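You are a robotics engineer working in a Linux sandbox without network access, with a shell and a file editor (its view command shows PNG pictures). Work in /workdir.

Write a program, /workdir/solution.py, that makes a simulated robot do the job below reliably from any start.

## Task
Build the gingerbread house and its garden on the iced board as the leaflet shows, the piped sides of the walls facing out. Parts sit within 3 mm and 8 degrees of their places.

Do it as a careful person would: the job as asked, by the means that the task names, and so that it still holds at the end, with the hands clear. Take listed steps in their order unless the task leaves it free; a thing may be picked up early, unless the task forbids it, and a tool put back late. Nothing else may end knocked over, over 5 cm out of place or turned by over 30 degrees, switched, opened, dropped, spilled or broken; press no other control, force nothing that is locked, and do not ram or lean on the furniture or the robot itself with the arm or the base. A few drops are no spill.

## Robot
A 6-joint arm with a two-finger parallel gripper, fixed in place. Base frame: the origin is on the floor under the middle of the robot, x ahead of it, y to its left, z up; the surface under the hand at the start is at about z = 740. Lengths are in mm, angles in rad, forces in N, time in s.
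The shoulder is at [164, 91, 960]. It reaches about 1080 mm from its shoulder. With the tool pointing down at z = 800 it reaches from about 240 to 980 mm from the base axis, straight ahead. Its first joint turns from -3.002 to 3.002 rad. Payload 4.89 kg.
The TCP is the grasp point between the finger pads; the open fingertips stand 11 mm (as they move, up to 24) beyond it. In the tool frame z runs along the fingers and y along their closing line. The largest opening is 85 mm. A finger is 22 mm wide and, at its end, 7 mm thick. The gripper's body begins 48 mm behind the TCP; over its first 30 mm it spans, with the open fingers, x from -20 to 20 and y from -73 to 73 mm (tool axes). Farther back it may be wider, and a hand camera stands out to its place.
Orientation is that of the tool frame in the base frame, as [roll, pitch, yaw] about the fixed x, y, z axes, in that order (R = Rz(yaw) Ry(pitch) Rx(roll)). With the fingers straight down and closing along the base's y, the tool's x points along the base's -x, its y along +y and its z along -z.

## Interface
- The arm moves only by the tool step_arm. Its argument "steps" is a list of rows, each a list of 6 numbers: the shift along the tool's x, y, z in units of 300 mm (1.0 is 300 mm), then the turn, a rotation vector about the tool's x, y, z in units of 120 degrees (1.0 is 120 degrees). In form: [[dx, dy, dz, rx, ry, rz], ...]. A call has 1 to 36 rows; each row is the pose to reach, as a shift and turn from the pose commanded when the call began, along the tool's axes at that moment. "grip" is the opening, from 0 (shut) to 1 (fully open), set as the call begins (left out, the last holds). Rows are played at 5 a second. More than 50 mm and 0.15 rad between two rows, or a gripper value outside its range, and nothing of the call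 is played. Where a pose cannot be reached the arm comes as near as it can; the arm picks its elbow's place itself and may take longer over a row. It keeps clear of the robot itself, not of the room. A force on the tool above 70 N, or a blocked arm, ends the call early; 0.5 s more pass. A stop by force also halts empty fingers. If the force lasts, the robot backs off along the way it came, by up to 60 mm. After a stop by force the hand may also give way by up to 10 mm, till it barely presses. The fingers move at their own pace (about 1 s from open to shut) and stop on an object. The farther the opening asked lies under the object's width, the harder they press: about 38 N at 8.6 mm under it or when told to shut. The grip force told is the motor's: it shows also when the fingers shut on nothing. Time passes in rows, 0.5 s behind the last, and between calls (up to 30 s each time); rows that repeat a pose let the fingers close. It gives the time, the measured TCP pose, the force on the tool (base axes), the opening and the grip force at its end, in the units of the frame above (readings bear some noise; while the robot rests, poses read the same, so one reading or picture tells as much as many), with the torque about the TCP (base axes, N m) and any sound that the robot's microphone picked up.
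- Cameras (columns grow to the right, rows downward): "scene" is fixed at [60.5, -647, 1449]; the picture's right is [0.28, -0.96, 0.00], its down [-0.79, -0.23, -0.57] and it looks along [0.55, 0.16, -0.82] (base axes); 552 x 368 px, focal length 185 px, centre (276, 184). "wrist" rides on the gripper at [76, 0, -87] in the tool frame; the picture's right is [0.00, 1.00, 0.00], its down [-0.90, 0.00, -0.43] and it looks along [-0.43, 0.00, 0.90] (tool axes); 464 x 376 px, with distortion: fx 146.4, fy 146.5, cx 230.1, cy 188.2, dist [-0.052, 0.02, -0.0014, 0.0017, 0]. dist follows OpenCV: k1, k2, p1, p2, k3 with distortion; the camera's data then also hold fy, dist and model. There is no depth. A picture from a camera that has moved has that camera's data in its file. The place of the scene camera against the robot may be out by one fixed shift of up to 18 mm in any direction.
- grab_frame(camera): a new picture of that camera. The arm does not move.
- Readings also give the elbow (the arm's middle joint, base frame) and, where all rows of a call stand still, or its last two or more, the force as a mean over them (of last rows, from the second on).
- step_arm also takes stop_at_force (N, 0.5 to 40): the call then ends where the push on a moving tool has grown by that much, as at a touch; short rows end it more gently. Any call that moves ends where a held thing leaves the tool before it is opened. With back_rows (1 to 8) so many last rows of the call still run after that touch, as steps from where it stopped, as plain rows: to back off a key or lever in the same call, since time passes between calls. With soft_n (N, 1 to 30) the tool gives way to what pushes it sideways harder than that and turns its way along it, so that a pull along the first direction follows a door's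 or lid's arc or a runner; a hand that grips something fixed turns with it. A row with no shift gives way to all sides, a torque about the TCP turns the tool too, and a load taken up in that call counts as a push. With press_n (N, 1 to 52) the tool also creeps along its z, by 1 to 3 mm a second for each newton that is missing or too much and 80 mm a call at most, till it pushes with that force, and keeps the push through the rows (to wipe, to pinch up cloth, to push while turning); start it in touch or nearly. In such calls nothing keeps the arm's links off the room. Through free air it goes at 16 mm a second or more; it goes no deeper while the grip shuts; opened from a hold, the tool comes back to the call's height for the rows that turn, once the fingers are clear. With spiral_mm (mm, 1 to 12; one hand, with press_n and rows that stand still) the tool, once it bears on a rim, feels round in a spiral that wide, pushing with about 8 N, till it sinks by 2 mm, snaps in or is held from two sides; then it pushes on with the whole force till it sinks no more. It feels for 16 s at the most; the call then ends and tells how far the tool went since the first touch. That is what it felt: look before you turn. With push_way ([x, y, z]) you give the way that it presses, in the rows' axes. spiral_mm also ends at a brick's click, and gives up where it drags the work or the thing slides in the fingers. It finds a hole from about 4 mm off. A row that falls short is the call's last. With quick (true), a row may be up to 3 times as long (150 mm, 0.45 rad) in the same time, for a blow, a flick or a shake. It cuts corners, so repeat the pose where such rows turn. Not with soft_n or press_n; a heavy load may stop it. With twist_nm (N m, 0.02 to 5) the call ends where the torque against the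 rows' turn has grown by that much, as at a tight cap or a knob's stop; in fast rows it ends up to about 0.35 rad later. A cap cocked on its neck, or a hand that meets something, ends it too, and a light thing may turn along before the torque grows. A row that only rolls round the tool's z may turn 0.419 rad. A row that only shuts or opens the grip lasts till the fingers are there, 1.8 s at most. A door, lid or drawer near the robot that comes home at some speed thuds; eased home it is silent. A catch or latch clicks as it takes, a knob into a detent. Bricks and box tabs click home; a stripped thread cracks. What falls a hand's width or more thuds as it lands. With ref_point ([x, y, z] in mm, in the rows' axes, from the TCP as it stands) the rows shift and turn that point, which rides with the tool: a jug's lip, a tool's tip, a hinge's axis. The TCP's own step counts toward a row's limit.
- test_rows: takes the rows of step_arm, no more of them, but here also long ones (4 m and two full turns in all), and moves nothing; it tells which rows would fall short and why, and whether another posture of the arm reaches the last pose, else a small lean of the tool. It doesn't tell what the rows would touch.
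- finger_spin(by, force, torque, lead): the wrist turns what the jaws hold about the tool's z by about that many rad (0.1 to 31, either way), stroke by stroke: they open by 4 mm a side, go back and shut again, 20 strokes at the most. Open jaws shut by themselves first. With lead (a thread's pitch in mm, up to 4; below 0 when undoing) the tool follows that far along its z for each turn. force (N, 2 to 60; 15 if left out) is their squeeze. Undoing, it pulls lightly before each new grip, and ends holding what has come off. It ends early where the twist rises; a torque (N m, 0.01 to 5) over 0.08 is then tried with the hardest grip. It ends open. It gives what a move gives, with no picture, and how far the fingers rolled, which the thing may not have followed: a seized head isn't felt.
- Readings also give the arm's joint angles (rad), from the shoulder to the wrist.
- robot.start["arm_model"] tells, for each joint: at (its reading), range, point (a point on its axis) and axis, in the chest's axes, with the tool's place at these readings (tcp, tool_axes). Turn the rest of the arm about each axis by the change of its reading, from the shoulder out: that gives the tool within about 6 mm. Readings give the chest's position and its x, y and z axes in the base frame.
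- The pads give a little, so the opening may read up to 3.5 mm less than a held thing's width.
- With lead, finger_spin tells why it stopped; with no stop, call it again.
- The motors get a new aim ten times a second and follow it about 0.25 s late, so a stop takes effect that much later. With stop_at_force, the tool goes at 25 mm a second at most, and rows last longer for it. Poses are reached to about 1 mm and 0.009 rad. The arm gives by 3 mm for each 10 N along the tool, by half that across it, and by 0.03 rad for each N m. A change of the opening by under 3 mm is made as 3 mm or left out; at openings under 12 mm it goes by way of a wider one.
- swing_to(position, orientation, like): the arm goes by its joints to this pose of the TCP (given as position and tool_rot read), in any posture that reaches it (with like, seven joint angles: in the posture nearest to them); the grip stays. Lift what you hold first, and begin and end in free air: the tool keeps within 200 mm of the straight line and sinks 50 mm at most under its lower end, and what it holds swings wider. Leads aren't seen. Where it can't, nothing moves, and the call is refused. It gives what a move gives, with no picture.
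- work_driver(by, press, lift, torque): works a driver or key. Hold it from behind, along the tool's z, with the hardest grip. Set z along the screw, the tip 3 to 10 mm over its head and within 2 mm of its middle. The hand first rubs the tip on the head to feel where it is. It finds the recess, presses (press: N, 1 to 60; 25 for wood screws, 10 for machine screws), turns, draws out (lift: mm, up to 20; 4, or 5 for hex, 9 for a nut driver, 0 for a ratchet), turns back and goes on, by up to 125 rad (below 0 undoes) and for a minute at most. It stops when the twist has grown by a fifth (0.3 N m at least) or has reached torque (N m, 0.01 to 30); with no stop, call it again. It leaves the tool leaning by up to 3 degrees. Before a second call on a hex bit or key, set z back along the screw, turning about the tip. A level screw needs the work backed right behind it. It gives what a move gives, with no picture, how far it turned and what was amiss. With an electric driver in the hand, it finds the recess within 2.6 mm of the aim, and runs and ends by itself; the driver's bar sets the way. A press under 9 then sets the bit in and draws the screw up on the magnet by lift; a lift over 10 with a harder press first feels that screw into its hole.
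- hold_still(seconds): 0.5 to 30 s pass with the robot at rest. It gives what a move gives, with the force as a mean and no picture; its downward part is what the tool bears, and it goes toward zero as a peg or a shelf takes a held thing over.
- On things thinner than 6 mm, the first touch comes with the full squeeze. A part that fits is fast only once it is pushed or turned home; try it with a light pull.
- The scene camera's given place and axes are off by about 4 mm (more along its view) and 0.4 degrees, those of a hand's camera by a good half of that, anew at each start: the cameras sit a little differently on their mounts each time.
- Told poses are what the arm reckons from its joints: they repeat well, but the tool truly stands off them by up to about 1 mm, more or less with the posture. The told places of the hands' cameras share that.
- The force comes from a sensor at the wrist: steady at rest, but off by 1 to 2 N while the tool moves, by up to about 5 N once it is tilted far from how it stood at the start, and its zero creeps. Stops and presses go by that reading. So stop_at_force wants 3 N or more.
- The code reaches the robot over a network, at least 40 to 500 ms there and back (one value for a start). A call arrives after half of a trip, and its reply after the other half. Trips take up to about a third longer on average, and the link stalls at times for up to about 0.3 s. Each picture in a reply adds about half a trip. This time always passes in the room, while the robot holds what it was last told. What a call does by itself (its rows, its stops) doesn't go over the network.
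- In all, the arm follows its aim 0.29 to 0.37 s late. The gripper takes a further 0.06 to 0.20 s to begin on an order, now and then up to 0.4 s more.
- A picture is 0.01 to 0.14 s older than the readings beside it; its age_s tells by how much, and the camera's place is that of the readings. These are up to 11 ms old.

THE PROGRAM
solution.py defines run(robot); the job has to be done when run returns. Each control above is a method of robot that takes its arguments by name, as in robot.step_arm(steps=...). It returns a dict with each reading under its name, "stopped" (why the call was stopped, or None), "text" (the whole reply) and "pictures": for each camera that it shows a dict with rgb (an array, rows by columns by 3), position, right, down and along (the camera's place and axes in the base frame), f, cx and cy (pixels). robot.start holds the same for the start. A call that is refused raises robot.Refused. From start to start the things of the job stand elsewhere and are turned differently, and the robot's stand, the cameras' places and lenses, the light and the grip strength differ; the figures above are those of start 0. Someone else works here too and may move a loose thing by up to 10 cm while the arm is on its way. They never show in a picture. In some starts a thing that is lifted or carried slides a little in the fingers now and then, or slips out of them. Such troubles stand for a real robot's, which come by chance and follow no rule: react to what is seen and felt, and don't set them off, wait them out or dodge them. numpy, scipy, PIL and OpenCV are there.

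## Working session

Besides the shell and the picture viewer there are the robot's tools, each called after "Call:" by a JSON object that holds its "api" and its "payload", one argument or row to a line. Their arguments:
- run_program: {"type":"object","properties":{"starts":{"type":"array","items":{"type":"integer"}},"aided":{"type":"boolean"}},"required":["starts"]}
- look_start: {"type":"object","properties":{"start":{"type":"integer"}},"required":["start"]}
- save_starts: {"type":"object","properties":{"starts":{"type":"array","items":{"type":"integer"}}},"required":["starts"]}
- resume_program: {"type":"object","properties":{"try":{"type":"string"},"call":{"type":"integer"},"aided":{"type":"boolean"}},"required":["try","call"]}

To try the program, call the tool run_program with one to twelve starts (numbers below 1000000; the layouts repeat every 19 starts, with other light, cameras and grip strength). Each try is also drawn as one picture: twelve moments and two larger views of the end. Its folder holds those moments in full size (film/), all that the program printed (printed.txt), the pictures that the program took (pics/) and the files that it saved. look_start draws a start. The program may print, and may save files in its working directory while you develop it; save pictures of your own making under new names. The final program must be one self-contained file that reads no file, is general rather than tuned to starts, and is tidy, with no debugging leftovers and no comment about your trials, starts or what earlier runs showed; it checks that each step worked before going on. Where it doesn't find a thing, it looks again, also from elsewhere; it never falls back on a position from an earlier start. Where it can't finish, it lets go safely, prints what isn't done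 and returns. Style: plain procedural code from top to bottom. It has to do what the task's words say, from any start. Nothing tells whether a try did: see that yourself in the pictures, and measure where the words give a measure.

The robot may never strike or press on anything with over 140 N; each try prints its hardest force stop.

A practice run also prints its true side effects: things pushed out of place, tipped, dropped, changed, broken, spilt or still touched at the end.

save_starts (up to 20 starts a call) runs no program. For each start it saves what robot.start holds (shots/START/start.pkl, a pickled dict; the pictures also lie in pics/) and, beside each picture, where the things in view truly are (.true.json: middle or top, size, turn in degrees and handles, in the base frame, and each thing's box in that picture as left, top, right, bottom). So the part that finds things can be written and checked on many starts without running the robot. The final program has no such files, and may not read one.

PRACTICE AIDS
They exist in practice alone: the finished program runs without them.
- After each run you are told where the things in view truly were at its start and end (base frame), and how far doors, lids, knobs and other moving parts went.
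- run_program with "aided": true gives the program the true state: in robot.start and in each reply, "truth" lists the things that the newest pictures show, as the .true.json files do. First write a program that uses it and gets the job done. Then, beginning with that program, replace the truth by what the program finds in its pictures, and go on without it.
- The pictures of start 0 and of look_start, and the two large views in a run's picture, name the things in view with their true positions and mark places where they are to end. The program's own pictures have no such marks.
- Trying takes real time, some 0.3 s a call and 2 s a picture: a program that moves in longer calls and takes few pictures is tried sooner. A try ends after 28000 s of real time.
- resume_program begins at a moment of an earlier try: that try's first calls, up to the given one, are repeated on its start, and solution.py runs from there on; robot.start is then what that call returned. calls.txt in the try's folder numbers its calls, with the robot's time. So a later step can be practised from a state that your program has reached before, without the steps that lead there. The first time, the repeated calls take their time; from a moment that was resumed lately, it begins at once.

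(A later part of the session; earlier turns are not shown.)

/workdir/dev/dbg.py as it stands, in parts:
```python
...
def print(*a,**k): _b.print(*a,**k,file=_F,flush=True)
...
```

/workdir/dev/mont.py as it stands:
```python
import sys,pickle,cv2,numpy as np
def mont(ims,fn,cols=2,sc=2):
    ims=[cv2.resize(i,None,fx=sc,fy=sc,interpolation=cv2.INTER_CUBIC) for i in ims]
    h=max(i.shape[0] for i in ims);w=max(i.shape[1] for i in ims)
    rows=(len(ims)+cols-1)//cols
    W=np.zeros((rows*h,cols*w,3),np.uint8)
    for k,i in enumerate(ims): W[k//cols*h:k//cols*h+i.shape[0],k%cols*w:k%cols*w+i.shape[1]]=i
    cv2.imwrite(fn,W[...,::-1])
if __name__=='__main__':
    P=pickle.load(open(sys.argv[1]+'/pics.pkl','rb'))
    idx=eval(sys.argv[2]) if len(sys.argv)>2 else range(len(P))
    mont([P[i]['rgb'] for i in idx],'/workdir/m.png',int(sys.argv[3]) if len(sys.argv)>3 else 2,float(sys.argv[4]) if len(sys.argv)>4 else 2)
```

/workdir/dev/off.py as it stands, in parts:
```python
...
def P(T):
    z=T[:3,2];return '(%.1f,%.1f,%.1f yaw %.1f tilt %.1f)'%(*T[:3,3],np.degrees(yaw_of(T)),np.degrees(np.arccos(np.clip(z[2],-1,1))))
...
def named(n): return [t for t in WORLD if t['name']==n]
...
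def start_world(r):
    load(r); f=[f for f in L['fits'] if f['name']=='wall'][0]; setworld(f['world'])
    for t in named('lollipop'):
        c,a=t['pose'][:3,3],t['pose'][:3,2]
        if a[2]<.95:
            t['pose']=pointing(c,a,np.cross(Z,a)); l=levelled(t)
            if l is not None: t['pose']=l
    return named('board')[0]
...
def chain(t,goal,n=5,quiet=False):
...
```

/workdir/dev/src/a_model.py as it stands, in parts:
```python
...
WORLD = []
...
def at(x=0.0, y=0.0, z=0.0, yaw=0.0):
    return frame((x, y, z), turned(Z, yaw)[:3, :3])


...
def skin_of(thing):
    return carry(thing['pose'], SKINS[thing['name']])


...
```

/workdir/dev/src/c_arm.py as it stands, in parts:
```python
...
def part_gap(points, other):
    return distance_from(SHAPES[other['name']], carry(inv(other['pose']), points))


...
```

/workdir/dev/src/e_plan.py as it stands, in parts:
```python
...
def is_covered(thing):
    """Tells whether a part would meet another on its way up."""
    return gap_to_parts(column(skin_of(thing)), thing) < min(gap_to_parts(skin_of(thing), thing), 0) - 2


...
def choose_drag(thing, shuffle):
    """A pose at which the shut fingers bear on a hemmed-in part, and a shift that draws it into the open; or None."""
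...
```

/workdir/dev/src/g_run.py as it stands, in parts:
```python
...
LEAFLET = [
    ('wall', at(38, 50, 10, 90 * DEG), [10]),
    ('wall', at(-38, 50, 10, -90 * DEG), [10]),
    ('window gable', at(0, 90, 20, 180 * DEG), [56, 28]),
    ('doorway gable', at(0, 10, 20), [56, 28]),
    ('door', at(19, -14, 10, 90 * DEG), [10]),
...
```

```bash
cd /workdir && cat dev/src/f_do.py dev/src/g_run.py
```

```text
# ---------------------------------------------------------------- taking and setting down

def squeeze(robot, plan):
    """Closes the fingers, only lightly unless the hold is firm. Tells whether they have the part."""
    width = plan['width']
    if plan['firm']:
        set_fingers(robot, 0)
        ARM['strength'] = max(ARM['squeeze'], 15)
        return width - 4 < ARM['opening'] < width + 1.5
    first = np.clip(1 + 100 / ARM['strength'], 3.8, 5.8) if plan['rough'] else 3.8
    for under, enough in ((first, 7 if plan['rough'] else 3.5), (first + 3.1, 3.5)):
        set_fingers(robot, width - under)
        if ARM['squeeze'] > enough:
            return ARM['opening'] < width + 3
    return False


def let_go(robot, width):
    ARM['held'] = None
    set_fingers(robot, opening_for(width))
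    move(robot, ARM['aim'] @ at(z=-40), step=15, rest=0)


def seen_pose(thing, pose, pinch, view, swing):
    """The pose at which a view shows a part between the fingers, where it may have swung by up to so many degrees.

    So near the camera the result is off by a steady amount, which a view before the grip tells.
    """
    angles = np.arange(-swing, swing + 1, 6)
    swings = np.array([pose @ pinch @ turned(Y, angle * DEG) @ inv(pinch) for angle in angles])
    scores = likeness(EDGES[thing['name']], [view], swings, 3) - abs(angles) / 700 + 0.05 * (angles == 0)
    before, thing['pose'] = thing['pose'], swings[scores.argmax()]
    share = refine(thing, [view], np.array([2, 1, 2, 0.03, 0.2, 0.03]), reaches=(4, 3, 2, 1.5, 1.5), pivot=pinch)
    seen, thing['pose'] = thing['pose'], before
    return seen if share > 0.25 else pose


def take(robot, thing, plan):
    """Grips a part. Tells whether that worked."""
    tool = plan['tool']
    if not travel(robot, tool @ at(z=-40), opening_for(plan['width'])):
        return False
    seen_twice = any(np.linalg.norm((tool - failed)[:3, 3]) < 25 for failed in ROOM['failures'])
    if not seen_twice and not still_there(thing, snap(robot)):
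        return False
    move(robot, tool, step=5, rest=2, free=True, stop_at_force=5)
    arrived = np.linalg.norm(difference(tool, ARM['pose'])[:3]) < 2
    if arrived and plan['rough']:
        ARM['bias'] = inv(seen_pose(thing, thing['pose'], plan['pinch'], snap(robot), 0)) @ thing['pose']
    if not arrived or not squeeze(robot, plan):
        let_go(robot, plan['width'])
        return False
    ARM['grip'] = inv(tool @ nudges(difference(tool, ARM['pose']) * (1, 0, 1, 0, 1, 0))[0]) @ thing['pose']
    ARM['held'], ARM['goal'] = thing, plan['goal']
    return True


def bear_down(robot, tool, height, plan):
    """Lowers the held part toward a height over its goal until it bears on something. Gives the height reached."""
    move(robot, raised(tool, height), step=3 if plan['firm'] else 1.5, rest=2, stop_at_force=4)
    return ARM['pose'][2, 3] - tool[2, 3]


def sink(robot, tool, plan):
    """Lowers the held part toward its goal for as long as it yields. Gives the height over the goal."""
    height, before = bear_down(robot, tool, -1, plan), np.inf
    while 1.5 < height < before - 1:
        height, before = bear_down(robot, tool, -1, plan), height
    return height


def slide_in_fingers(robot, tool, height, gate, plan):
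    """How far the held part has slid down, felt by touching the rim beside its first gate. Ends over that gate."""
    beside = at(*nearest_base(tool[:3, 3])['pose'][:3, :3] @ (3.5, 3.5, 0)) @ tool
    clear = gate + min(height, LONGEST_SLIDE) + 4
    move(robot, raised(tool, clear), raised(beside, clear), step=8)
    rim = gate + sink(robot, raised(beside, gate), plan)
    move(robot, raised(beside, rim + 8), raised(tool, rim + 8), rest=2, free=True)
    return max(rim - gate, 0)


def spiral(robot, tool, height):
    """Feels round under a light push for the slot. Gives the tool's goal, moved to where the slot was found, or None."""
    down = ARM['aim'][:3, :3].T @ -Z
    take_reading(robot.step_arm(steps=[[0] * 6] * 5, press_n=6, spiral_mm=4, push_way=down.tolist()))
    reset_aim()
    check_hold()
    if ARM['pose'][2, 3] - tool[2, 3] > height - 2:
        return None
    corners = carry(ARM['grip'], CORNERS[ARM['held']['name']])
    foot = corners[corners @ down > (corners @ down).max() - 3].mean(0)
    return at(*(carry(ARM['pose'], foot) - carry(tool, foot))[:2]) @ tool


def peck(robot, tool, height, plan, count):
    """Tries spots ever farther off for the slot. Gives the tool's goal, moved to where the slot was found, or None."""
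    spots = [(0.3 + 0.55 * np.sqrt(k)) * heading(2.4 * k) for k in range(1, count + 1)]
    if plan['rough']:
        spots = [nearest_base(tool[:3, 3])['pose'][:3, :3] @ (0.4 * np.sin(k), 0.3 * (k + 1) * (-1) ** k, 0) for k in range(1, 19)]
    for spot in spots:
        tried = at(*spot) @ tool
        move(robot, raised(ARM['aim'], 3), raised(tried, height + 3), rest=0)
        reached = bear_down(robot, tried, height - 3.5, plan)
        if reached < height - 2.2:
            return tried
        height += (reached - height) / 3
    return None


def seat(robot, tool, gates, plan):
    """Lowers the held part to its goal. Tells whether it got in far enough to be let go.

    Gates are the heights over the goal at which the part has to find into a slot.
    """
    height, inside = sink(robot, tool, plan), 7.3 if plan['rough'] else 1.5
    if plan['firm'] and gates and height > gates[-1] - 1.5:
        tool = raised(tool, slide_in_fingers(robot, tool, height, gates[0], plan))
        height = sink(robot, tool, plan)
    for _ in gates:
        if height < gates[-1] - inside:
            break
        engaged = height < gates[0] - inside
        if plan['width'] == 6:
            tool = spiral(robot, tool, height)
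        else:
            tool = peck(robot, tool, height, plan, 8 if engaged else 26)
        if tool is None:
            return engaged
        height = sink(robot, tool, plan)
    return not gates or height < gates[0] - inside


def set_down(robot, goal, gates, plan):
    """Carries the held part to a pose and lowers it there. Tells whether it may be let go."""
    thing, base = ARM['held'], nearest_base(goal[:3, 3])
    place, hover = inv(base['pose']) @ goal, max(gates, default=8) + 12
    tool, searched = goal @ inv(ARM['grip']), False
    for _ in range(4):
        if not travel(robot, overhead(tool, tool[2, 3] + hover + LONGEST_SLIDE - 6)):
            return False
        view, thing['pose'], before = snap(robot), ARM['pose'] @ ARM['grip'], tool
        if plan['rough']:
            seen = seen_pose(thing, ARM['pose'] @ ARM['grip'] @ inv(ARM['bias']), plan['pinch'], view, 90)
            ARM['grip'] = inv(ARM['pose']) @ seen @ ARM['bias']
        settled = fit_base(base, [view], 0.5) or searched
        if not settled:
            searched = find_again(robot, base)
        tool = base['pose'] @ place @ inv(ARM['grip'])
        if settled and separation(before, tool) < 2.5:
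            break
        if strain(tool, plan['width'], thing, skyline(thing), -2) == np.inf:
            return False
    else:
        return False
    move(robot, raised(tool, hover), step=5, rest=2, free=True, stop_at_force=5)
    seated = seat(robot, tool, gates, plan)
    thing['pose'] = base['pose'] @ place
    if not seated:
        move(robot, raised(ARM['aim'], hover), step=8)
    return seated


def transfer(robot, thing, plan, gates):
    """Takes a part and sets it down as planned, or else puts it back. Tells whether it is at the plan's goal."""
    origin = thing['pose']
    if not take(robot, thing, plan):
        ROOM['failures'].append(plan['tool'])
        return False
    thing['base'] = None
    move(robot, raised(plan['tool'], 16), step=8, rest=0)
    arrived = set_down(robot, plan['goal'], gates, plan)
    if not arrived:
        ROOM['failures'].append(plan['goal'] @ plan['hand'])
        if not set_down(robot, origin, gates_at(thing['name'], origin), plan):
            put_down_here(robot)
    let_go(robot, plan['width'])
    return arrived


def straighten(robot, lollipop, goal):
    """Sets a lollipop that leans in its hole upright."""
    upright = at(*(goal - lollipop['pose'])[:2, 3] / 8) @ goal
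    plan = choose_hold(lollipop, lollipop['pose'], [(0, pointing(upright[:3, 3], Z, lollipop['pose'][:3, 0]))], 0)
    if plan and take(robot, lollipop, plan):
        move(robot, plan['goal'] @ inv(ARM['grip']), step=1.5, rest=3, stop_at_force=5)
        lollipop['pose'] = plan['goal']
        let_go(robot, plan['width'])


def drag(robot, thing, shuffle):
    """Draws a part that cannot be gripped where it lies into the open, under the fingertips. Tells whether that was tried."""
    plan = choose_drag(thing, shuffle)
    if not plan or not travel(robot, plan[0] @ at(z=-40), 0):
        return False
    tool, way = plan
    move(robot, tool @ at(z=-5), step=5, free=True, stop_at_force=4)
    move(robot, raised(tool, -4), step=1.5, rest=2, stop_at_force=3)
    down = ARM['aim'][:3, :3].T @ -Z
    move(robot, at(*way) @ ARM['aim'], step=2.5, press_n=4, push_way=down.tolist())
    reset_aim()
    move(robot, raised(ARM['aim'], 5), raised(ARM['aim'], 5) @ at(z=-40), step=10)
    thing['pose'], thing['base'] = at(*way * 0.75) @ thing['pose'], None
    ROOM['failures'].append(tool)
    return True


def put_aside(robot, thing):
    """Moves a part that is in the way to a free place, or at least draws it away if it lies loose."""
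    thing = locate(robot, thing)
    plan = thing and choose_parking(thing)
    if plan:
        transfer(robot, thing, plan, gates_at(thing['name'], plan['goal']))
    if plan or thing and not thing['base'] and drag(robot, thing, 1):
        locate(robot, thing)


def put_down_here(robot):
    """Lowers the held part until it bears on whatever is under it."""
    lowest = carry(ARM['pose'] @ ARM['grip'], CORNERS[ARM['held']['name']])[:, 2].min()
    move(robot, raised(ARM['aim'], TABLE - lowest), step=3, stop_at_force=4)
    ARM['held']['pose'] = ARM['pose'] @ ARM['grip']


def seek_dropped(robot):
    """Looks for the part that has just left the fingers; at last at its goal, where it may have fallen into place."""
    thing, ARM['held'] = ARM['held'], None
    spot = carry(ARM['pose'] @ ARM['grip'], centroid(thing['name']))
    forget(thing)
    move(robot, overhead(ARM['aim'], ARM['aim'][2, 3] + 40), step=20, grip=opening_for(max(ARM['opening'], 33)) / 85)
    if not seek(robot, thing['name'], spot) and examine(robot, thing['name'], ARM['goal']):
        ROOM['missing'].discard(thing['name'])


# ---------------------------------------------------------------- the job

def roof_place(side):
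    return at(29.9 * side, 50, 88.4) @ turned(Y, 40 * DEG * side) @ at(yaw=np.pi / 2)


# The leaflet's steps: the part, its place on the board, and the heights over that place at which
# it has to find into a slot.
LEAFLET = [
    ('wall', at(38, 50, 10, 90 * DEG), [10]),
    ('wall', at(-38, 50, 10, -90 * DEG), [10]),
    ('window gable', at(0, 90, 20, 180 * DEG), [56, 28]),
    ('doorway gable', at(0, 10, 20), [56, 28]),
    ('door', at(19, -14, 10, 90 * DEG), [10]),
    ('roof', roof_place(1), []),
    ('roof', roof_place(-1), []),
    ('ridge', at(0, 50, 92.5, 90 * DEG), [17.5, 7]),
    ('chimney', at(0, 50, 132), [15, 10, 5]),
    ('forked tree', at(110, 60, 10), [10]),
    ('forked tree', at(-110, 60, 10), [10]),
    ('pointed tree', at(110, 60, 20, 90 * DEG), [60, 30]),
    ('pointed tree', at(-110, 60, 20, 90 * DEG), [60, 30]),
    ('snowman', at(112, -30, 10), [10]),
    ('man', at(62, -45, 10), [10]),
    ('man', at(-75, -45, 10), [10]),
    ('lollipop', at(26, -100, 51), [10]),
    ('lollipop', at(-26, -100, 51), [10]),
    ('fence', at(95, -100, 10), [10]),
    ('fence', at(-95, -100, 10), [10]),
]
# For the steps that build on others: those others.
COMES_AFTER = {2: (0, 1), 3: (0, 1), 5: (2, 3, 4), 6: (2, 3), 7: (5, 6), 8: (5, 6, 7), 11: (9,), 12: (10,)}
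# A failed go at a step counts as so many setbacks, a drop as one.
FAILURE = 8


def survey(robot):
    """Finds the board, the racks and the loose parts. Gives the board."""
    board, views = find_board(robot)
    for name in RACK_SLOTS:
        find_rack(robot, name, board, views)
    fence_off_wall()
    fence_off_leaflet()
    for name, count in (('roof', 2), ('lollipop', 2), ('chimney', 1)):
        find_loose(robot, name, count, views)
    return board


def is_at(thing, goal):
    distance, angle = pose_gap(thing['name'], thing['pose'], goal)
    return distance < 3 and angle < 8 * DEG


def unused(done):
    """The parts that are known and not built in."""
    return [thing for thing in WORLD if thing['name'] not in SLOTS and all(thing is not used for used in done.values())]


def is_built_on(step, done):
    return any(step in COMES_AFTER.get(other, ()) for other in done)


def clear_way(robot, board, step, done):
    """Takes off what has to come after a step, and moves other parts away from its place. Tells whether that is free."""
    later = {step}
    for other, earlier in COMES_AFTER.items():
        if later.intersection(earlier):
            later.add(other)
    for other in sorted(later.intersection(done), reverse=True):
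        put_aside(robot, done.pop(other))
    name, place, _ = LEAFLET[step]
    way_in = column(carry(board['pose'] @ place, SKINS[name]))
    for thing in unused(done):
        if thing['name'] != name and part_gap(way_in, thing) < 15:
            put_aside(robot, thing)
    return all(thing['name'] == name or part_gap(way_in, thing) > 0 for thing in unused(done))


def make_room(robot, thing, done, misses):
    """Frees a part that cannot be gripped: takes the nearest other part away, or draws it into the open.

    What is built in already is taken away only after drawing has not helped.
    """
    built = {step: part for step, part in done.items() if misses > 1 and not is_built_on(step, done)}
    near = [(part_gap(column(skin_of(thing)), other), other) for other in unused(done) + list(built.values()) if other is not thing]
    for gap, other in sorted(near, key=lambda pair: pair[0]):
        if gap < 20 and choose_parking(other):
            for step in [step for step in built if built[step] is other]:
                del done[step]
            return put_aside(robot, other)
    drag(robot, thing, misses)


def choose_part(robot, name, goal, done, turn):
    """Finds a part for a step: the nearest one, or in turn the others. Gives it, or None."""
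    spares = sorted((thing for thing in unused(done) if thing['name'] == name),
                    key=lambda spare: np.linalg.norm((spare['pose'] - goal)[:3, 3]))
    if spares:
        return locate(robot, spares[turn % len(spares)])
    return seek(robot, name, goal[:3, 3])


def build(robot, board, step, done, setbacks):
    """Does one step of the leaflet. Tells whether its part has been seen in its place."""
    name, place, gates = LEAFLET[step]
    thing = clear_way(robot, board, step, done) and choose_part(robot, name, board['pose'] @ place, done, setbacks // FAILURE)
    misses = straightened = 0
    for _ in range(14):
        if not thing or misses > 5:
            break
        goal = board['pose'] @ place
        fence_off_leaflet()
        if is_at(thing, goal):
            thing['base'] = board
            if name != 'lollipop' or straightened == 2 or pose_gap(name, thing['pose'], goal)[1] < 2.5 * DEG:
                done[step] = thing
                return True
            straighten(robot, thing, goal)
            thing, straightened = locate(robot, thing), straightened + 1
            continue
        plan, last = choose_plan(thing, goal, misses + setbacks % FAILURE // 2)
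        if not plan or misses == 3 and not in_rack(thing):
            make_room(robot, thing, done, misses)
            moved = False
        else:
            moved = transfer(robot, thing, plan, gates if last else gates_at(name, plan['goal']))
        if moved and last:
            thing['base'] = board
        expected, thing = thing['pose'], locate(robot, thing)
        if not (moved and thing and pose_gap(name, thing['pose'], expected)[0] < 10):
            misses += 1
            if review(robot, board, done):
                break
    return False


def review(robot, board, done):
    """Looks over the board. Opens the steps again whose parts are no longer in their places, and gives them."""
    for _ in range(2):
        views = [view for y in (-70, 50)
                 for view in look_twice(robot, carry(board['pose'], (0, y, 0)), TABLE + 290, yaw_of(board['pose']) + np.pi / 2)]
        if fit_base(board, views, 2) or not find_again(robot, board):
            break
    amiss = []
    for step in sorted(done, reverse=True):
        name, place, _ = LEAFLET[step]
        if name in PLATES and name != 'door' and is_built_on(step, done):
            continue
        thing = done[step]
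        share = refine(thing, views, FREE * (1, 1, 1, 0.3, 0.3, 0.3))
        if share < 0.2 or coverage(thing, views) < 0.3 or not is_at(thing, board['pose'] @ place):
            thing = done[step] = locate(robot, thing)
            if thing and is_at(thing, board['pose'] @ place):
                thing['base'] = board
            else:
                del done[step]
                amiss.append(step)
    return amiss


def build_all(robot, done):
    """Follows the leaflet. A step that cannot be done at once is tried again after the others."""
    board, setbacks = survey(robot), np.zeros(len(LEAFLET), int)
    while True:
        steps = [step for step in range(len(LEAFLET)) if step not in done and setbacks[step] < 3 * FAILURE
                 and all(other in done for other in COMES_AFTER.get(step, ()))]
        step = min(steps, key=lambda step: setbacks[step] // FAILURE, default=None)
        try:
            if not steps:
                amiss = review(robot, board, done)
                if not amiss:
                    return
                setbacks[amiss] += FAILURE // 2
            elif not build(robot, board, step, done, setbacks[step]):
                setbacks[step] += FAILURE
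        except Dropped:
            setbacks[step] += 1
            seek_dropped(robot)
            review(robot, board, done)


def stop_safely(robot):
    """Sets down what is held, and lifts the hand clear."""
    try:
        if ARM['held']:
            put_down_here(robot)
    except Dropped:
        pass
    if ARM['held']:
        let_go(robot, ARM['opening'])
    move(robot, overhead(ARM['aim'], TABLE + 250))


def run(robot):
    WORLD.clear()
    take_reading(robot.start)
    reset_aim()
    done = {}
    try:
        build_all(robot, done)
    except (Failed, robot.Refused) as trouble:
        print('Stopped:', trouble)
    stop_safely(robot)
    left = [name for step, (name, _, _) in enumerate(LEAFLET) if step not in done]
    print('Not in place: ' + ', '.join(left) if left else 'The house and its garden are built.')
```

```bash
cd /workdir && cat /tmp/a.py; cat dev/off.py | head -120; cat mk.sh; cat dev/x_inject.py
```

```text
exec(open('dev/off.py').read())
load('040_start266'); t=plan_world(103); board=named('board')[0]
print(is_covered(t), sorted((round(part_gap(column(skin_of(t)),o),1),o['name']) for o in WORLD if o is not t)[:4])
g=named('doorway gable')[0]; print(PL(choose_parking(g)))
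# nominal chains in all recent worlds
for r in sys.argv[1:]:
    board=start_world(r); used=[]; out=[]
    for n,p,g in LEAFLET:
        goal=board['pose']@p
        t=min([t for t in named(n) if not any(t is u for u in used)],key=lambda s:np.linalg.norm(s['pose'][:3,3]-goal[:3,3])); used.append(t)
        d,ps=chain(t,goal,quiet=True); out.append('%s%s'%('' if d else 'FAIL'+n,'+'.join('%.0f'%q['cost'] for q in ps if q)))
        t['pose']=goal; t['base']=board
    print(r,' '.join(out),flush=True)
import glob,pickle,sys,os,json,time
sys.path.insert(0,'/workdir/dev')
from mont import mont
exec(''.join(open(f).read() for f in sorted(glob.glob('/workdir/dev/src/[a-z]_*.py'))))
np.set_printoptions(precision=2,suppress=True,linewidth=170)
def P(T):
    z=T[:3,2];return '(%.1f,%.1f,%.1f yaw %.1f tilt %.1f)'%(*T[:3,3],np.degrees(yaw_of(T)),np.degrees(np.arccos(np.clip(z[2],-1,1))))
def load(run):
    global L
    L=pickle.load(open(glob.glob(f'/workdir/runs/{run}*/log.pkl')[0],'rb'));EYE.update(L['eye']);setworld(L['world']);return L
def setworld(w):
    WORLD[:]=[]
    for e in w: new_thing(e[0],e[1])
    for t,e in zip(WORLD,w):
        if len(e)>2: t['base']=e[2] and named(e[2])[0]; continue
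        for b in bases():
            q=carry(inv(b['pose']),t['pose'][:3,3])
            if t['name'] in PLATES and abs(q[0])<150 and abs(q[1])<140 and q[2]<25: t['base']=b
    if len(racks())==2: fence_off_leaflet(); fence_off_wall()
def at_pic(n): setworld(L['calls'][n-1][4])
def pics(): return [i+1 for i,c in enumerate(L['calls']) if c[2].get('pictures')]
def pic(n):
    p=dict(list(L['calls'][n-1][2]['pictures'].values())[0]);p['rgb']=cv2.imdecode(p['rgb'],1);return p
def V(n):
    v=make_view(pic(n));v['n']=n;return v
def named(n): return [t for t in WORLD if t['name']==n]
def draw(v,things=None,sc=2,around=None,size=120,gain=1.0):
    im=cv2.resize(np.clip(v['rgb']*gain,0,255).astype(np.uint8),None,fx=sc,fy=sc,interpolation=cv2.INTER_CUBIC)
    D=render(v,WORLD)[0]
    for t in (WORLD if things is None else things):
        e=np.vstack([EDGES[t['name']],SLOT_EDGES[t['name']]]) if t['name'] in SLOTS else EDGES[t['name']]
        u,n,l,d=(a[0] for a in outline(e,v,t['pose'][None]))
        k=(l>0)&(D[index(v,u+2*n)]>d-6)
        for q in (u[k]+.5)*sc-.5:
            if abs(q).max()<1e4: cv2.circle(im,tuple(np.round(q*16).astype(int)),8 if sc<4 else 14,(0,255,255),-1,cv2.LINE_AA,4)
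    if around is not None:
        c=(project(v,np.array(around,float))+.5)*sc;im=cv2.getRectSubPix(im,(int(size*sc),int(size*sc)),tuple(map(float,np.round(c)+.5)))
    cv2.putText(im,str(v.get('n','')),(3,14),0,.5,(255,255,0),1)
    return im
def show(ims,cols=2,fn='m.png'): mont(ims,'/workdir/'+fn,cols,1)
def classes(v):
    col=np.array([[140,70,20],[255,0,0],[255,100,200],[0,200,0],[0,100,255],[150,150,150]])
    return np.clip(np.einsum('khw,kc->hwc',v['maps'][:6],col),0,255).astype(np.uint8)
def orth(v,T,z,w,h,res=.5,grid=10):
    x,y=np.meshgrid(np.arange(-w/2,w/2,res)+res/2,np.arange(h/2,-h/2,-res)-res/2)
    m=project(v,carry(T,np.stack([x,y,x*0+z],-1))).astype(np.float32)
    im=np.clip(cv2.remap(v['rgb'],m,None,cv2.INTER_CUBIC),0,255).astype(np.uint8)
    if grid:
        for gx in np.arange(-w/2,w/2,grid):
            for gy in np.arange(-h/2,h/2,grid):
                i,j=int(round((h/2-gy)/res)),int(round((gx+w/2)/res));im[i-1:i+1,j-1:j+1]=(255,255,0) if gx%50==0 or gy%50==0 else (0,255,255)
    return im
def why(tool,width,thing):
    h=skyline(thing); pts=carry(tool,np.vstack([swept_hand(width),hand_points(width)]))
    near=sorted((round(distance_from(SHAPES[o['name']],carry(inv(o['pose']),pts)),1),o['name']) for o in WORLD if o is not thing)[:2]
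    return dict(reach=[reachable(p) for p in (tool,raised(tool,25),tool@at(z=-40))],stretch=np.round(wrist(tool[:3,3],tool[:3,2])[2:]),roll=round(roll_of(tool)/DEG),wrist=round(height_over(h,wrist_points(tool))),ground=round((pts[:,2]-ground(pts)).min(),1),near=near)
def start_world(r):
    load(r); f=[f for f in L['fits'] if f['name']=='wall'][0]; setworld(f['world'])
    for t in named('lollipop'):
        c,a=t['pose'][:3,3],t['pose'][:3,2]
        if a[2]<.95:
            t['pose']=pointing(c,a,np.cross(Z,a)); l=levelled(t)
            if l is not None: t['pose']=l
    return named('board')[0]
def calls(a,b):
    for i,(k,kw,q,aim,w) in list(enumerate(L['calls'],1))[a-1:b]:
        if k=='grab_frame': print(i,'pic');continue
        print(i,k,len(kw.get('steps',[])),{x:(round(y*85,1) if x=='grip' else y) for x,y in kw.items() if x!='steps'},'t',q['time_s'],q['position'],'F',q['force'],'o',q['opening'],q['finger_force'],(q.get('stopped') or '')[:50])
def plan_world(k):
    p=[p for p in L['plans'] if p['n']==k][0]; setworld(p['world'])
    return [t for t in named(p['name']) if np.allclose(t['pose'],p['pose'])][0]
def PL(p): return p and 'cost %.1f w %d tips %s appr %s lean %.0f->%.0f goal %s'%(p['cost'],p['width'],carry(p['hand'],(0,0,tip_length(p['width']))).round(1),p['hand'][:3,2].round(2),np.degrees(np.arccos(min(1,-p['tool'][2,2]))),np.degrees(np.arccos(min(1,-(p['goal']@p['hand'])[2,2]))),P(p['goal']))
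def chain(t,goal,n=5,quiet=False):
    out=[]
    for k in range(n):
        t0=time.time(); fence_off_leaflet(); p,d=choose_plan(t,goal,0); out.append(p)
        if not quiet: print('  %.0fs'%(time.time()-t0),d,PL(p))
        if d or not p: return d,out
        t['pose']=own_frame(t['name'],p['goal']); t['base']=None
        if t['name'] in PLATES and t['pose'][2,2]>.99: t['base']=nearest_base(t['pose'][:3,3])
    return False,out
def track(word):
    """prints when the true places of the things named so change"""
    known=[]
    for i,c in enumerate(L['calls'],1):
        for t in c[2].get('truth',[]):
            if word in t['name']:
                p=np.array(t['centre'])
                if not any(np.linalg.norm(p-k)<4 for k in known): known.append(p);print(' ',i,t['name'],p,t['yaw'],t.get('tilt'))
#!/bin/bash
# usage: mk.sh [extra.py]  -> development build of solution.py
cd /workdir; cat dev/src/[a-z]_*.py $1 dev/dbg.py > solution.py; python -c "import ast;ast.parse(open('solution.py').read())"

# ======== practice only: lets go of some parts in mid-carry, to exercise the recovery
_R=np.random.default_rng();_INJ={'left':None,'had':[]}
_take0,_play0=take,play
def take(robot,thing,plan):
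    _INJ['left']=None;r=_take0(robot,thing,plan);key=(thing['name'],len([t for t in WORLD if t['base'] and t['base']['name']=='board']))
    if r and key not in _INJ['had']:
        _INJ['had'].append(key)
        if _R.random()<0.3: _INJ['left']=int(_R.integers(5,24))
    return r
def play(robot,poses,free=False,**o):
    k=_INJ['left']
    if k is None or not ARM['held']: return _play0(robot,poses,free,**o)
    if k>=len(poses) and 'stop_at_force' not in o:
        _INJ['left']-=len(poses);return _play0(robot,poses,free,**o)
    _INJ['left']=None
    if 'stop_at_force' in o: k=0
    k=max(0,k-2)
    if k: _play0(robot,poses[:k],False,**o)
    _play0(robot,(poses[k:]+poses[-1:]*3)[:4] if 'stop_at_force' not in o else [ARM['aim']]*3,False,grip=min(1,(ARM['opening']+7)/85))
    raise Dropped
_CAP=1100
```

```bash
cd /workdir && cat dev/src/d_find.py
```

```text
# ---------------------------------------------------------------- finding the board and the racks

# How far a pose may be off: on the table, anywhere, and standing in a slot.
FLAT = np.array([1, 1, 1e-4, 1e-6, 1e-6, 0.01])
FREE = np.array([1, 1, 1, 0.05, 0.05, 0.05])
IN_SLOT = np.array([1.5, 0.6, 0.1, 0.04, 0.002, 0.01])


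def flat_poses(centre, radius, step, yaws):
    span = np.arange(-radius, radius + 1, step)
    x, y, yaw = (a.ravel() for a in np.meshgrid(span, span, yaws))
    return nudges(np.c_[centre[0] + x, centre[1] + y, TABLE + 0 * x, 0 * x, 0 * x, yaw][np.hypot(x, y) <= radius])


def fit_base(base, views, doubt):
    """Fits the board by its slots, a rack also by its outline and what stands in it. Tells whether it is there."""
    edges, before = SLOT_EDGES[base['name']], base['pose']
    if base['name'] != 'board':
        edges = np.vstack([edges, edges_with_riders(base)])
    if refine(base, views, FLAT * doubt, edges) > 0.25:
        return True
    put(base, before)
    return False


def search_base(base, views, centre, radius):
    """Looks for the board or a rack around a point. Tells whether it is there."""
    poses, before = flat_poses(centre, radius, 14, np.arange(45) * 8 * DEG), base['pose']
    for other in bases():
        if other is not base:
            poses = poses[np.linalg.norm(poses[:, :2, 3] - other['pose'][:2, 3], axis=1) > 230]
    edges = edges_with_riders(base)
    if base['name'] == 'board':
        edges = np.vstack([edges, SLOT_EDGES['board']])
    pose = search(edges, views, poses, FLAT * 7, 14)[0]
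    turns = np.array([pose @ at(yaw=k * np.pi / 2) for k in range(4)])
    pose, score = max((search(edges, views, turn @ nudges(RANDOM.normal(size=(300, 6)) * FLAT * 4), FLAT * 3, 4, 8)
                       for turn in turns), key=lambda result: result[1])
    put(base, pose)
    if score > 0.12 and fit_base(base, views, 5):
        return True
    put(base, before)
    return False


def look_over(robot, spot):
    """A wide view of the table around a spot, from high up on the robot's side."""
    return look(robot, np.r_[spot[:2], TABLE + 400] - 90 * heading(bearing(spot)), bearing(spot) + np.pi)


def find_again(robot, base):
    """Looks from high up for a rack or the board that is not where it was. Tells whether it was found."""
    return search_base(base, [look_over(robot, base['pose'][:3, 3])], base['pose'][:3, 3], 140)


def find_board(robot):
    """Finds the board, and learns from it the camera's true mount and the colour of white."""
    board = new_thing('board', at())
    scene = make_view(robot.start['pictures']['scene'])
    guess = search(SHAPES['board'][0]['edges'], [scene], flat_poses(SHOULDER, 900, 30, np.arange(12) * 15 * DEG),
                   FLAT * 14, 25, 60)[0]
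    ahead = bearing(ARM['pose'][:3, 3])
    for spot in [guess[:3, 3]] + [SHOULDER + 620 * heading(ahead + turn * DEG) for turn in (0, -35, 35, -70, 70)]:
        overview = look_over(robot, spot)
        if not search_base(board, [overview], spot, 260):
            continue
        icing = carry(board['pose'], RANDOM.uniform((-130, -100, BOARD_TOP), (130, 100, BOARD_TOP), (500, 3)))
        white = np.median(overview['rgb'][index(overview, project(overview, icing))], 0)
        EYE['white'], EYE['mount'] = white / white[0], np.eye(4)
        overview['maps'] = colour_maps(overview['rgb'])
        centre, views = board['pose'][:3, 3], []
        for turn, height in ((140, 190), (80, 260), (20, 190), (290, 190), (230, 260), (185, 190)):
            azimuth = bearing(centre) + turn * DEG
            views.append(look(robot, centre + Z * height + 20 * heading(azimuth), azimuth))
        if refine(board, views, FLAT * 10, SLOT_EDGES['board'], (5, 4, 3, 2, 1.5, 1.5), calibrate=True) > 0.6:
            return board, [overview] + views
    raise Failed('the board was not found')


def find_rack(robot, name, board, views):
    """Finds a rack with the plates in it, and adds the pictures taken of it to the views."""
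    rack = new_thing(name, at(z=TABLE))
    for part, (x, y) in RACK_SLOTS[name].items():
        new_thing(part, at(x, y, TABLE + RACK_TOP - SLOT_DEPTH), rack)
    centre = board['pose'][:3, 3]
    for turn in (None, -30, 30, 0):
        wide = views[0] if turn is None else look_over(robot, SHOULDER + 640 * heading(bearing(centre) + turn * DEG))
        if search_base(rack, [wide], centre, 520):
            near = [look(robot, carry(rack['pose'], (x, y, 260)), yaw_of(rack['pose'])) for x, y in ((110, -70), (-30, -20))]
            if fit_base(rack, near, 5):
                views += near
                return
    raise Failed(f'the {name} was not found')


def fence_off_wall():
    """Marks off the end of the table beyond the first rack, where a wall may stand."""
    first, second = (rack['pose'][:3, 3] for rack in racks())
    ROOM['along'] = unit(first - second)
    ROOM['wall'] = (first + second) / 2 @ ROOM['along'] + 615


def fence_off_leaflet():
    """Marks off the table: the leaflet may begin right behind the farthest thing, the edge is a little before the racks."""
    first, second = (rack['pose'][:3, 3] for rack in racks())
    away = unit(np.cross(Z, second - first))
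    ROOM['away'] = away * np.sign(away @ (first - SHOULDER))
    ROOM['front'] = min((corners_of(base) @ ROOM['away']).min() for base in bases()) - 80
    ROOM['leaflet'] = max((corners_of(thing) @ ROOM['away']).max() for thing in WORLD) + 35


# ---------------------------------------------------------------- finding the parts

def colour_mask(view, name):
    """Where a view has a part's colour. The snowman shows as a pale spot, on the icing by its red marks."""
    maps = view['maps']
    if name != 'snowman':
        return maps[SHAPES[name][0]['colour']] > 0.5
    pale, red = (cv2.morphologyEx(maps[colour], cv2.MORPH_TOPHAT, np.ones((size, size), np.uint8))
                 for colour, size in ((WHITE, 31), (REDDISH, 7)))
    icing = cv2.blur(np.float32(render(view, bases())[1] == WHITE), (5, 5))
    return (red > 0.5) & (icing > 0.99) | (pale > 0.7) & (maps[GREY] > 0.5) & (icing < 0.01)


def resting_attitudes(name):
    """The ways a part lies on a level top, apart from turns about the vertical."""
    if name in PLATES:
        return [turned(X, np.pi / 2), turned(X, -np.pi / 2)]
    if name == 'chimney':
        return [at()] + [turned(axis, np.pi / 2) for axis in (X, -X, Y, -Y)]
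    return [at()] if name == 'roof' else [turned(X, 80.2 * DEG)]


def unexplained(view, thing):
    """The view with all known parts but this one masked out."""
    known = render(view, [other for other in WORLD if other is not thing and other['name'] not in SLOTS])[1] >= 0
    return {**view, 'open': view['open'] & (cv2.dilate(known.astype(np.uint8), np.ones((5, 5), np.uint8)) == 0)}


def patches(view, name):
    """Patches that a part could account for, by colour and size: the middle's pixel and place of each."""
    sizes = np.sort(np.ptp(CORNERS[name], axis=0))
    least = 4 if name == 'snowman' else 0.04 * sizes[1] * sizes[2]
    mask = (colour_mask(view, name) & view['open']).astype(np.uint8)
    _, _, stats, middles = cv2.connectedComponentsWithStats(cv2.morphologyEx(mask, cv2.MORPH_CLOSE, np.ones((5, 5), np.uint8)))
    found = []
    for stat, middle in zip(stats[1:], middles[1:]):
        point = at_height(view, middle, TABLE + 22)
        area = stat[4] * (carry(inv(camera(view)), point)[2] / view['lens'][0, 0]) ** 2
        in_range = point @ ROOM['away'] > ROOM['front'] and (name not in PLATES or ground(point) == TABLE)
        if least < area < 3 * sizes[1] * sizes[2] and in_range and np.linalg.norm(point - nearest_base(point)['pose'][:3, 3]) < 400:
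            found.append((middle, point))
    return found


def likely_poses(name, view, pixel, count=16000):
    """Random poses that put a part at a pixel, most of them resting on what is under it."""
    resting = np.array(resting_attitudes(name))
    poses = nudges(np.c_[np.zeros((count, 5)), RANDOM.uniform(-np.pi, np.pi, count)]) @ resting[RANDOM.integers(len(resting), size=count)]
    tumbled = RANDOM.random(count) < 0.65
    poses[tumbled, :3, :3] = Rotation.from_quat(RANDOM.normal(size=(tumbled.sum(), 4))).as_matrix()
    lift = -(poses[:, 2, :3] @ (CORNERS[name] - centroid(name)).T).min(1)
    lift += tumbled * (RANDOM.random(count) < 0.3) * RANDOM.uniform(-10, 120, count)
    eye, point = camera(view)[:3, 3], at_height(view, pixel, TABLE + 22)
    scatter = RANDOM.normal(size=(count, 3)) * (1, 1, 0) * RANDOM.uniform(2, 11, (count, 1))
    heights = support_heights(point + scatter) + lift
    middles = eye + (point - eye) * ((heights - eye[2]) / (point[2] - eye[2]))[:, None] + scatter
    poses[:, :3, 3] = middles - poses[:, :3, :3] @ centroid(name)
    return poses


def sightings(name, views, thing=None):
    """Poses at which a part of this kind seems to lie, the likeliest first; near the thing, if one is given."""
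    views = [unexplained(view, thing) for view in views]
    edges = SHAPES[name][0]['edges'] if name == 'lollipop' else EDGES[name]
    seeds = sorted(((np.linalg.norm(point - camera(view)[:3, 3]), pixel, point, view)
                    for view in views for pixel, point in patches(view, name)), key=lambda seed: seed[0])
    tried, found = [], []
    for _, pixel, point, view in seeds:
        far_off = thing and np.linalg.norm((point - middle_of(thing))[:2]) > 80
        if far_off or len(tried) > 11 or any(np.linalg.norm(point - other) < 12 for other in tried):
            continue
        tried.append(point)
        witnesses = [other for other in views if other is view or other['open'][index(other, project(other, point))]]
        witnesses = views if thing else sorted(witnesses, key=lambda other: np.linalg.norm(camera(other)[:3, 3] - point))[:4]
        pose, score = search(edges, witnesses, likely_poses(name, view, pixel), FREE * (2.5, 2.5, 2.5, 1.6, 1.6, 1.6), 5, 40,
                             at(*centroid(name)))
        if name == 'snowman':
            score = min(score + 0.1, 2 * marks_shown(pose, witnesses))
        found.append((pose, score * len(witnesses) / (len(witnesses) + 0.3)))
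    poses = [pose for pose, score in sorted(found, key=lambda result: -result[1]) if score > 0.12]
    return [pose for k, pose in enumerate(poses) if all(np.linalg.norm(pose[:3, 3] - other[:3, 3]) > 12 for other in poses[:k])]


def levelled(thing):
    """The pose of a part that lies nearly flat on the table, a rack or the board, squared up; else None."""
    name, pose = thing['name'], thing['pose'].copy()
    up = max((attitude[2, :3] for attitude in resting_attitudes(name)), key=lambda up: up @ pose[2, :3])
    if up @ pose[2, :3] < np.cos((4 if name in PLATES or name == 'roof' else 8) * DEG):
        return None
    middle = middle_of(thing)
    pose[:3, :3] = turned(np.cross(pose[:3, :3] @ up, Z), 1)[:3, :3] @ pose[:3, :3]
    pose[:3, 3] = middle - pose[:3, :3] @ centroid(name)
    gap = carry(pose, CORNERS[name])[:, 2].min() - support_heights([middle])[0]
    return raised(pose, -gap) if -3 < gap < (4 if name == 'lollipop' else 3) else None


def fit_lollipop(lollipop, views):
    """Fits the ball, then the stick: in a hole if there is one under it, else wherever it shows."""
    ball, stick = (body['edges'] for body in SHAPES['lollipop'])
    share = refine(lollipop, views, FREE * (4, 4, 4, 1e-4, 1e-4, 1e-4), ball)
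    centre = lollipop['pose'][:3, 3]
    for foot in holes():
        if np.linalg.norm(centre - foot - 41 * Z) < 7:
            seated = np.linalg.norm(centre - foot) < 43
            lollipop['pose'] = pointing(foot + 41 * unit(centre - foot) if seated else centre, centre - foot, X)
            return share
    poses = np.array([at(*centre, yaw * DEG) @ turned(X, tilt * DEG) for yaw in range(0, 360, 5) for tilt in range(35, 175, 4)])
    tips = centre - 41 * poses[:, :3, 2]
    lollipop['pose'] = search(stick, views, poses[tips[:, 2] > support_heights(tips) - 1.5], FREE * (0.1, 0.1, 0.1, 1, 1, 0), 2, 12)[0]
    share = min(share, refine(lollipop, views, FREE * (1, 1, 1, 1, 1, 1e-4)))
    centre, axis = lollipop['pose'][:3, 3], lollipop['pose'][:3, 2]
    lollipop['pose'] = pointing(centre, axis, np.cross(Z, axis))
    return share


def holes():
    """The floors of the holes for lollipops."""
    return [carry(base['pose'], (x, y, TOPS[base['name']] - SLOT_DEPTH))
            for base in bases() for x, y, width, depth in SLOTS[base['name']] if width == depth]


def fit_loose(thing, views):
    """Fits a part whose pose is roughly known. Gives how well it fits, from 0 to 1."""
    if thing['name'] == 'lollipop':
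        share = fit_lollipop(thing, views)
    else:
        share = refine(thing, views, FREE * 4, reaches=(4, 3, 2, 1.5, 1.5))
    free, level = thing['pose'], levelled(thing)
    if level is not None:
        thing['pose'] = level
        level_share = refine(thing, views, FLAT * (2, 2, 1, 1, 1, 5), pivot=inv(level) @ at(*middle_of(thing)), reaches=(2, 1.5, 1.5))
        if level_share < (0.6 if thing['name'] == 'lollipop' else 0.88) * share:
            thing['pose'] = free
        share = max(share, level_share)
    share *= 0.6 if gap_to_parts(skin_of(thing), thing) < -2.5 else 1
    return share * (ramp(marks_shown(thing['pose'], views), 0.1, 0.3) if thing['name'] == 'snowman' else coverage(thing, views))


def look_alikes(name, pose):
    """A pose and the other one in which the part looks much the same."""
    if name in PLATES:
        return [pose, pose @ at(z=CORNERS[name][:, 2].max()) @ turned(Y, np.pi)]
    return [pose, pose @ at(yaw=np.pi / 2)] if name == 'chimney' else [pose]


def close_views(robot, thing, azimuth):
    """Two pictures of a thing; at a slant for the snowman's marks, and for what would else have the roofs behind it."""
    top = corners_of(thing)[:, 2].max()
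    if thing['name'] == 'snowman' and not in_rack(thing) or thing['name'] in ('ridge', 'chimney') and top > TABLE + 115:
        return look_twice(robot, middle_of(thing), max(top + 85, TABLE + 150), azimuth, 90)
    return look_twice(robot, middle_of(thing), max(top + 130, TABLE + 175), azimuth)


def stand_in_slot(plate, views):
    """If a plate stands upright in a slot of a rack, it becomes one of that rack's plates."""
    rack = nearest_base(plate['pose'][:3, 3])
    pose = inv(rack['pose']) @ plate['pose']
    x, y, z = pose[:3, 3]
    for slot_x, slot_y, length, _ in SLOTS[rack['name']] if rack['name'] in RACK_SLOTS else []:
        if pose[2, 2] > 0.98 and abs(pose[0, 0]) > 0.997 and abs(x - slot_x) < length / 2 and np.hypot(y - slot_y, z - RACK_TOP + SLOT_DEPTH) < 3:
            plate['base'] = rack
            plate['pose'] = rack['pose'] @ at(x, slot_y, RACK_TOP - SLOT_DEPTH, np.pi * (pose[0, 0] < 0))
            refine(plate, views, IN_SLOT, pivot=at())


def piping(plate, views, side):
    """The share of a standing plate's face, on that side along its y, that is not bare biscuit."""
    body = SHAPES[plate['name']][0]
    points = RANDOM.uniform((-60, 0, 14), (60, 0, 90), (3000, 3))
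    points = carry(plate['pose'], points[body['distance'](points) < -2.9] + 3 * side * Y)
    bare = [1.0]
    for view in views:
        if carry(inv(plate['pose']), camera(view)[:3, 3])[1] * side > 25:
            seen = carry(inv(camera(view)), points)
            places = index(view, pixels(view, seen))
            bare += list(view['maps'][BROWN][places][view['open'][places] & (render(view, WORLD)[0][places] > seen[:, 2] - 8)])
    return 1 - np.mean(bare)


def face_by_piping(plate, views):
    """Turns the pose of a standing plate that is piped on one side only, if that side shows at its back."""
    if plate['name'] in PIPED and plate['pose'][2, 2] > 0.95 and piping(plate, views, 1) > piping(plate, views, -1) + 0.1:
        plate['pose'] = plate['pose'] @ at(yaw=np.pi)


def examine(robot, name, guess):
    """Takes a close look for a part near a guessed pose. Enters it into the world and gives it, if it is there."""
    thing, views = new_thing(name, guess), []
    for turn in (90, 0):
        views += close_views(robot, thing, yaw_of(nearest_base(guess[:3, 3])['pose']) + turn * DEG)
        results = []
        for start in [guess] + [thing['pose']] * (turn == 0) + sightings(name, views, thing)[:2]:
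            for thing['pose'] in look_alikes(name, start):
                results.append((fit_loose(thing, views), thing['pose']))
        score, thing['pose'] = max(results, key=lambda result: result[0])
        if name not in PLATES and score > 0.45 and (name == 'lollipop' or levelled(thing) is not None):
            return thing
    if score < 0.25:
        forget(thing)
        return None
    if name in PLATES:
        stand_in_slot(thing, views)
        face_by_piping(thing, views)
    return thing


def seek(robot, name, spot):
    """Looks for a part around a spot, then over each rack and the board. Gives it, or None."""
    yaw = yaw_of(nearest_base(spot)['pose'])
    ROOM['missing'].add(name)
    elsewhere = sorted((carry(base['pose'], (0, y, 0)) for base in bases() for y in (-150, 50)),
                       key=lambda place: np.linalg.norm(place - spot))
    for place, turn in [(spot, 90), (spot, 0)] + [(place, 90) for place in elsewhere]:
        views = look_twice(robot, place, TABLE + 290, yaw + turn * DEG)
        for guess in sightings(name, views)[:2]:
            thing = examine(robot, name, guess)
            if thing:
                ROOM['missing'].discard(name)
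                return thing
    return None


def find_loose(robot, name, count, views):
    """Enters up to count loose parts of a kind into the world: sighted in the views and confirmed from close by."""
    found = []
    for guess in sightings(name, views)[:count + 2]:
        if len(found) < count and all(np.linalg.norm(guess[:3, 3] - other['pose'][:3, 3]) > 18 for other in found):
            found += filter(None, [examine(robot, name, guess)])
    for _ in range(count - len(found)):
        seek(robot, name, carry(racks()[0]['pose'], (0, -150, 0)))


def confirm(robot, thing):
    """Looks whether a part stands in its rack or on the board as believed, and corrects its pose."""
    name, base = thing['name'], thing['base']
    azimuth = yaw_of(thing['pose'] if name in PLATES else base['pose'] @ at(yaw=np.pi / 2))
    views = close_views(robot, thing, azimuth)
    if not fit_base(base, views, 2):
        find_again(robot, base)
        views = close_views(robot, thing, azimuth)
        fit_base(base, views, 4)
    if name == 'lollipop':
        share = fit_lollipop(thing, views)
    elif base['name'] == 'board':
        share = refine(thing, views, FREE * (1.5, 1.5, 1.5, 0.6, 0.3, 0.4))
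    else:
        share = refine(thing, views, IN_SLOT, pivot=at())
    if in_rack(thing):
        face_by_piping(thing, views)
    return share > 0.2 and coverage(thing, views) > 0.4


def still_there(thing, view):
    """Tells whether a view shows a part at its believed pose, by its colour or by its outline."""
    return coverage(thing, [view]) > 0.25 or refine(thing, [view], FREE * 0.01, reaches=(1.5,)) > 0.35


def locate(robot, thing):
    """Finds a part anew: where it is believed to be, or else wherever it is. Gives it, or None."""
    name, believed = thing['name'], thing['pose']
    if thing['base'] and confirm(robot, thing):
        return thing
    forget(thing)
    return examine(robot, name, believed) or seek(robot, name, believed[:3, 3])
```

```bash
cd /workdir && cat > /tmp/b.py <<'EOF'
exec(open('dev/off.py').read())
board=start_world('033_start253'); used=[]
for k,(n,p,g) in enumerate(LEAFLET):
    goal=board['pose']@p
    t=min([t for t in named(n) if not any(t is u for u in used)],key=lambda s:np.linalg.norm(s['pose'][:3,3]-goal[:3,3])); used.append(t)
    if n=='lollipop':
        print(P(t['pose']), is_covered(t), sorted((round(part_gap(skin_of(t),o),1),o['name']) for o in WORLD if o is not t)[:3])
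        d,ps=chain(t,goal)
        if not d:
            t0=time.time(); r=choose_drag(t,0); print('drag',r and (P(r[0]),r[1]),time.time()-t0)
            if r:
                t['pose']=at(*r[1]*0.75)@t['pose']; chain(t,goal)
    t['pose']=goal; t['base']=board
EOF
time python /tmp/b.py
```

```text
(256.9,-326.8,748.9 yaw 113.5 tilt 80.2) False [(25.0, 'blue rack'), (25.0, 'board'), (25.0, 'chimney')]
  1s True cost 12.4 w 18 tips [-0.  -0.3 -7.4] appr [-0.   -0.77 -0.64] lean 30->50 goal (380.1,-310.6,791.0 yaw 89.9 tilt 0.0)
(534.7,-31.8,748.9 yaw -46.7 tilt 80.2) False [(np.float64(1.5), 'blue rack'), (25.0, 'board'), (25.0, 'chimney')]
  30s False None
drag ('(540.1,-36.3,781.9 yaw 140.0 tilt 180.0)', array([-22.98,  19.28,   0.  ])) 0.21171259880065918
  1s True cost 12.4 w 18 tips [-0.  -0.3 -7.4] appr [-0.   -0.77 -0.64] lean 30->50 goal (416.9,-273.9,791.0 yaw -30.1 tilt 0.0)
real	0m32.737s
user	0m32.711s
sys	0m0.496s
```

```bash
cd /workdir && ./mk.sh && wc -l solution.py
```

```text
2121 solution.py
```

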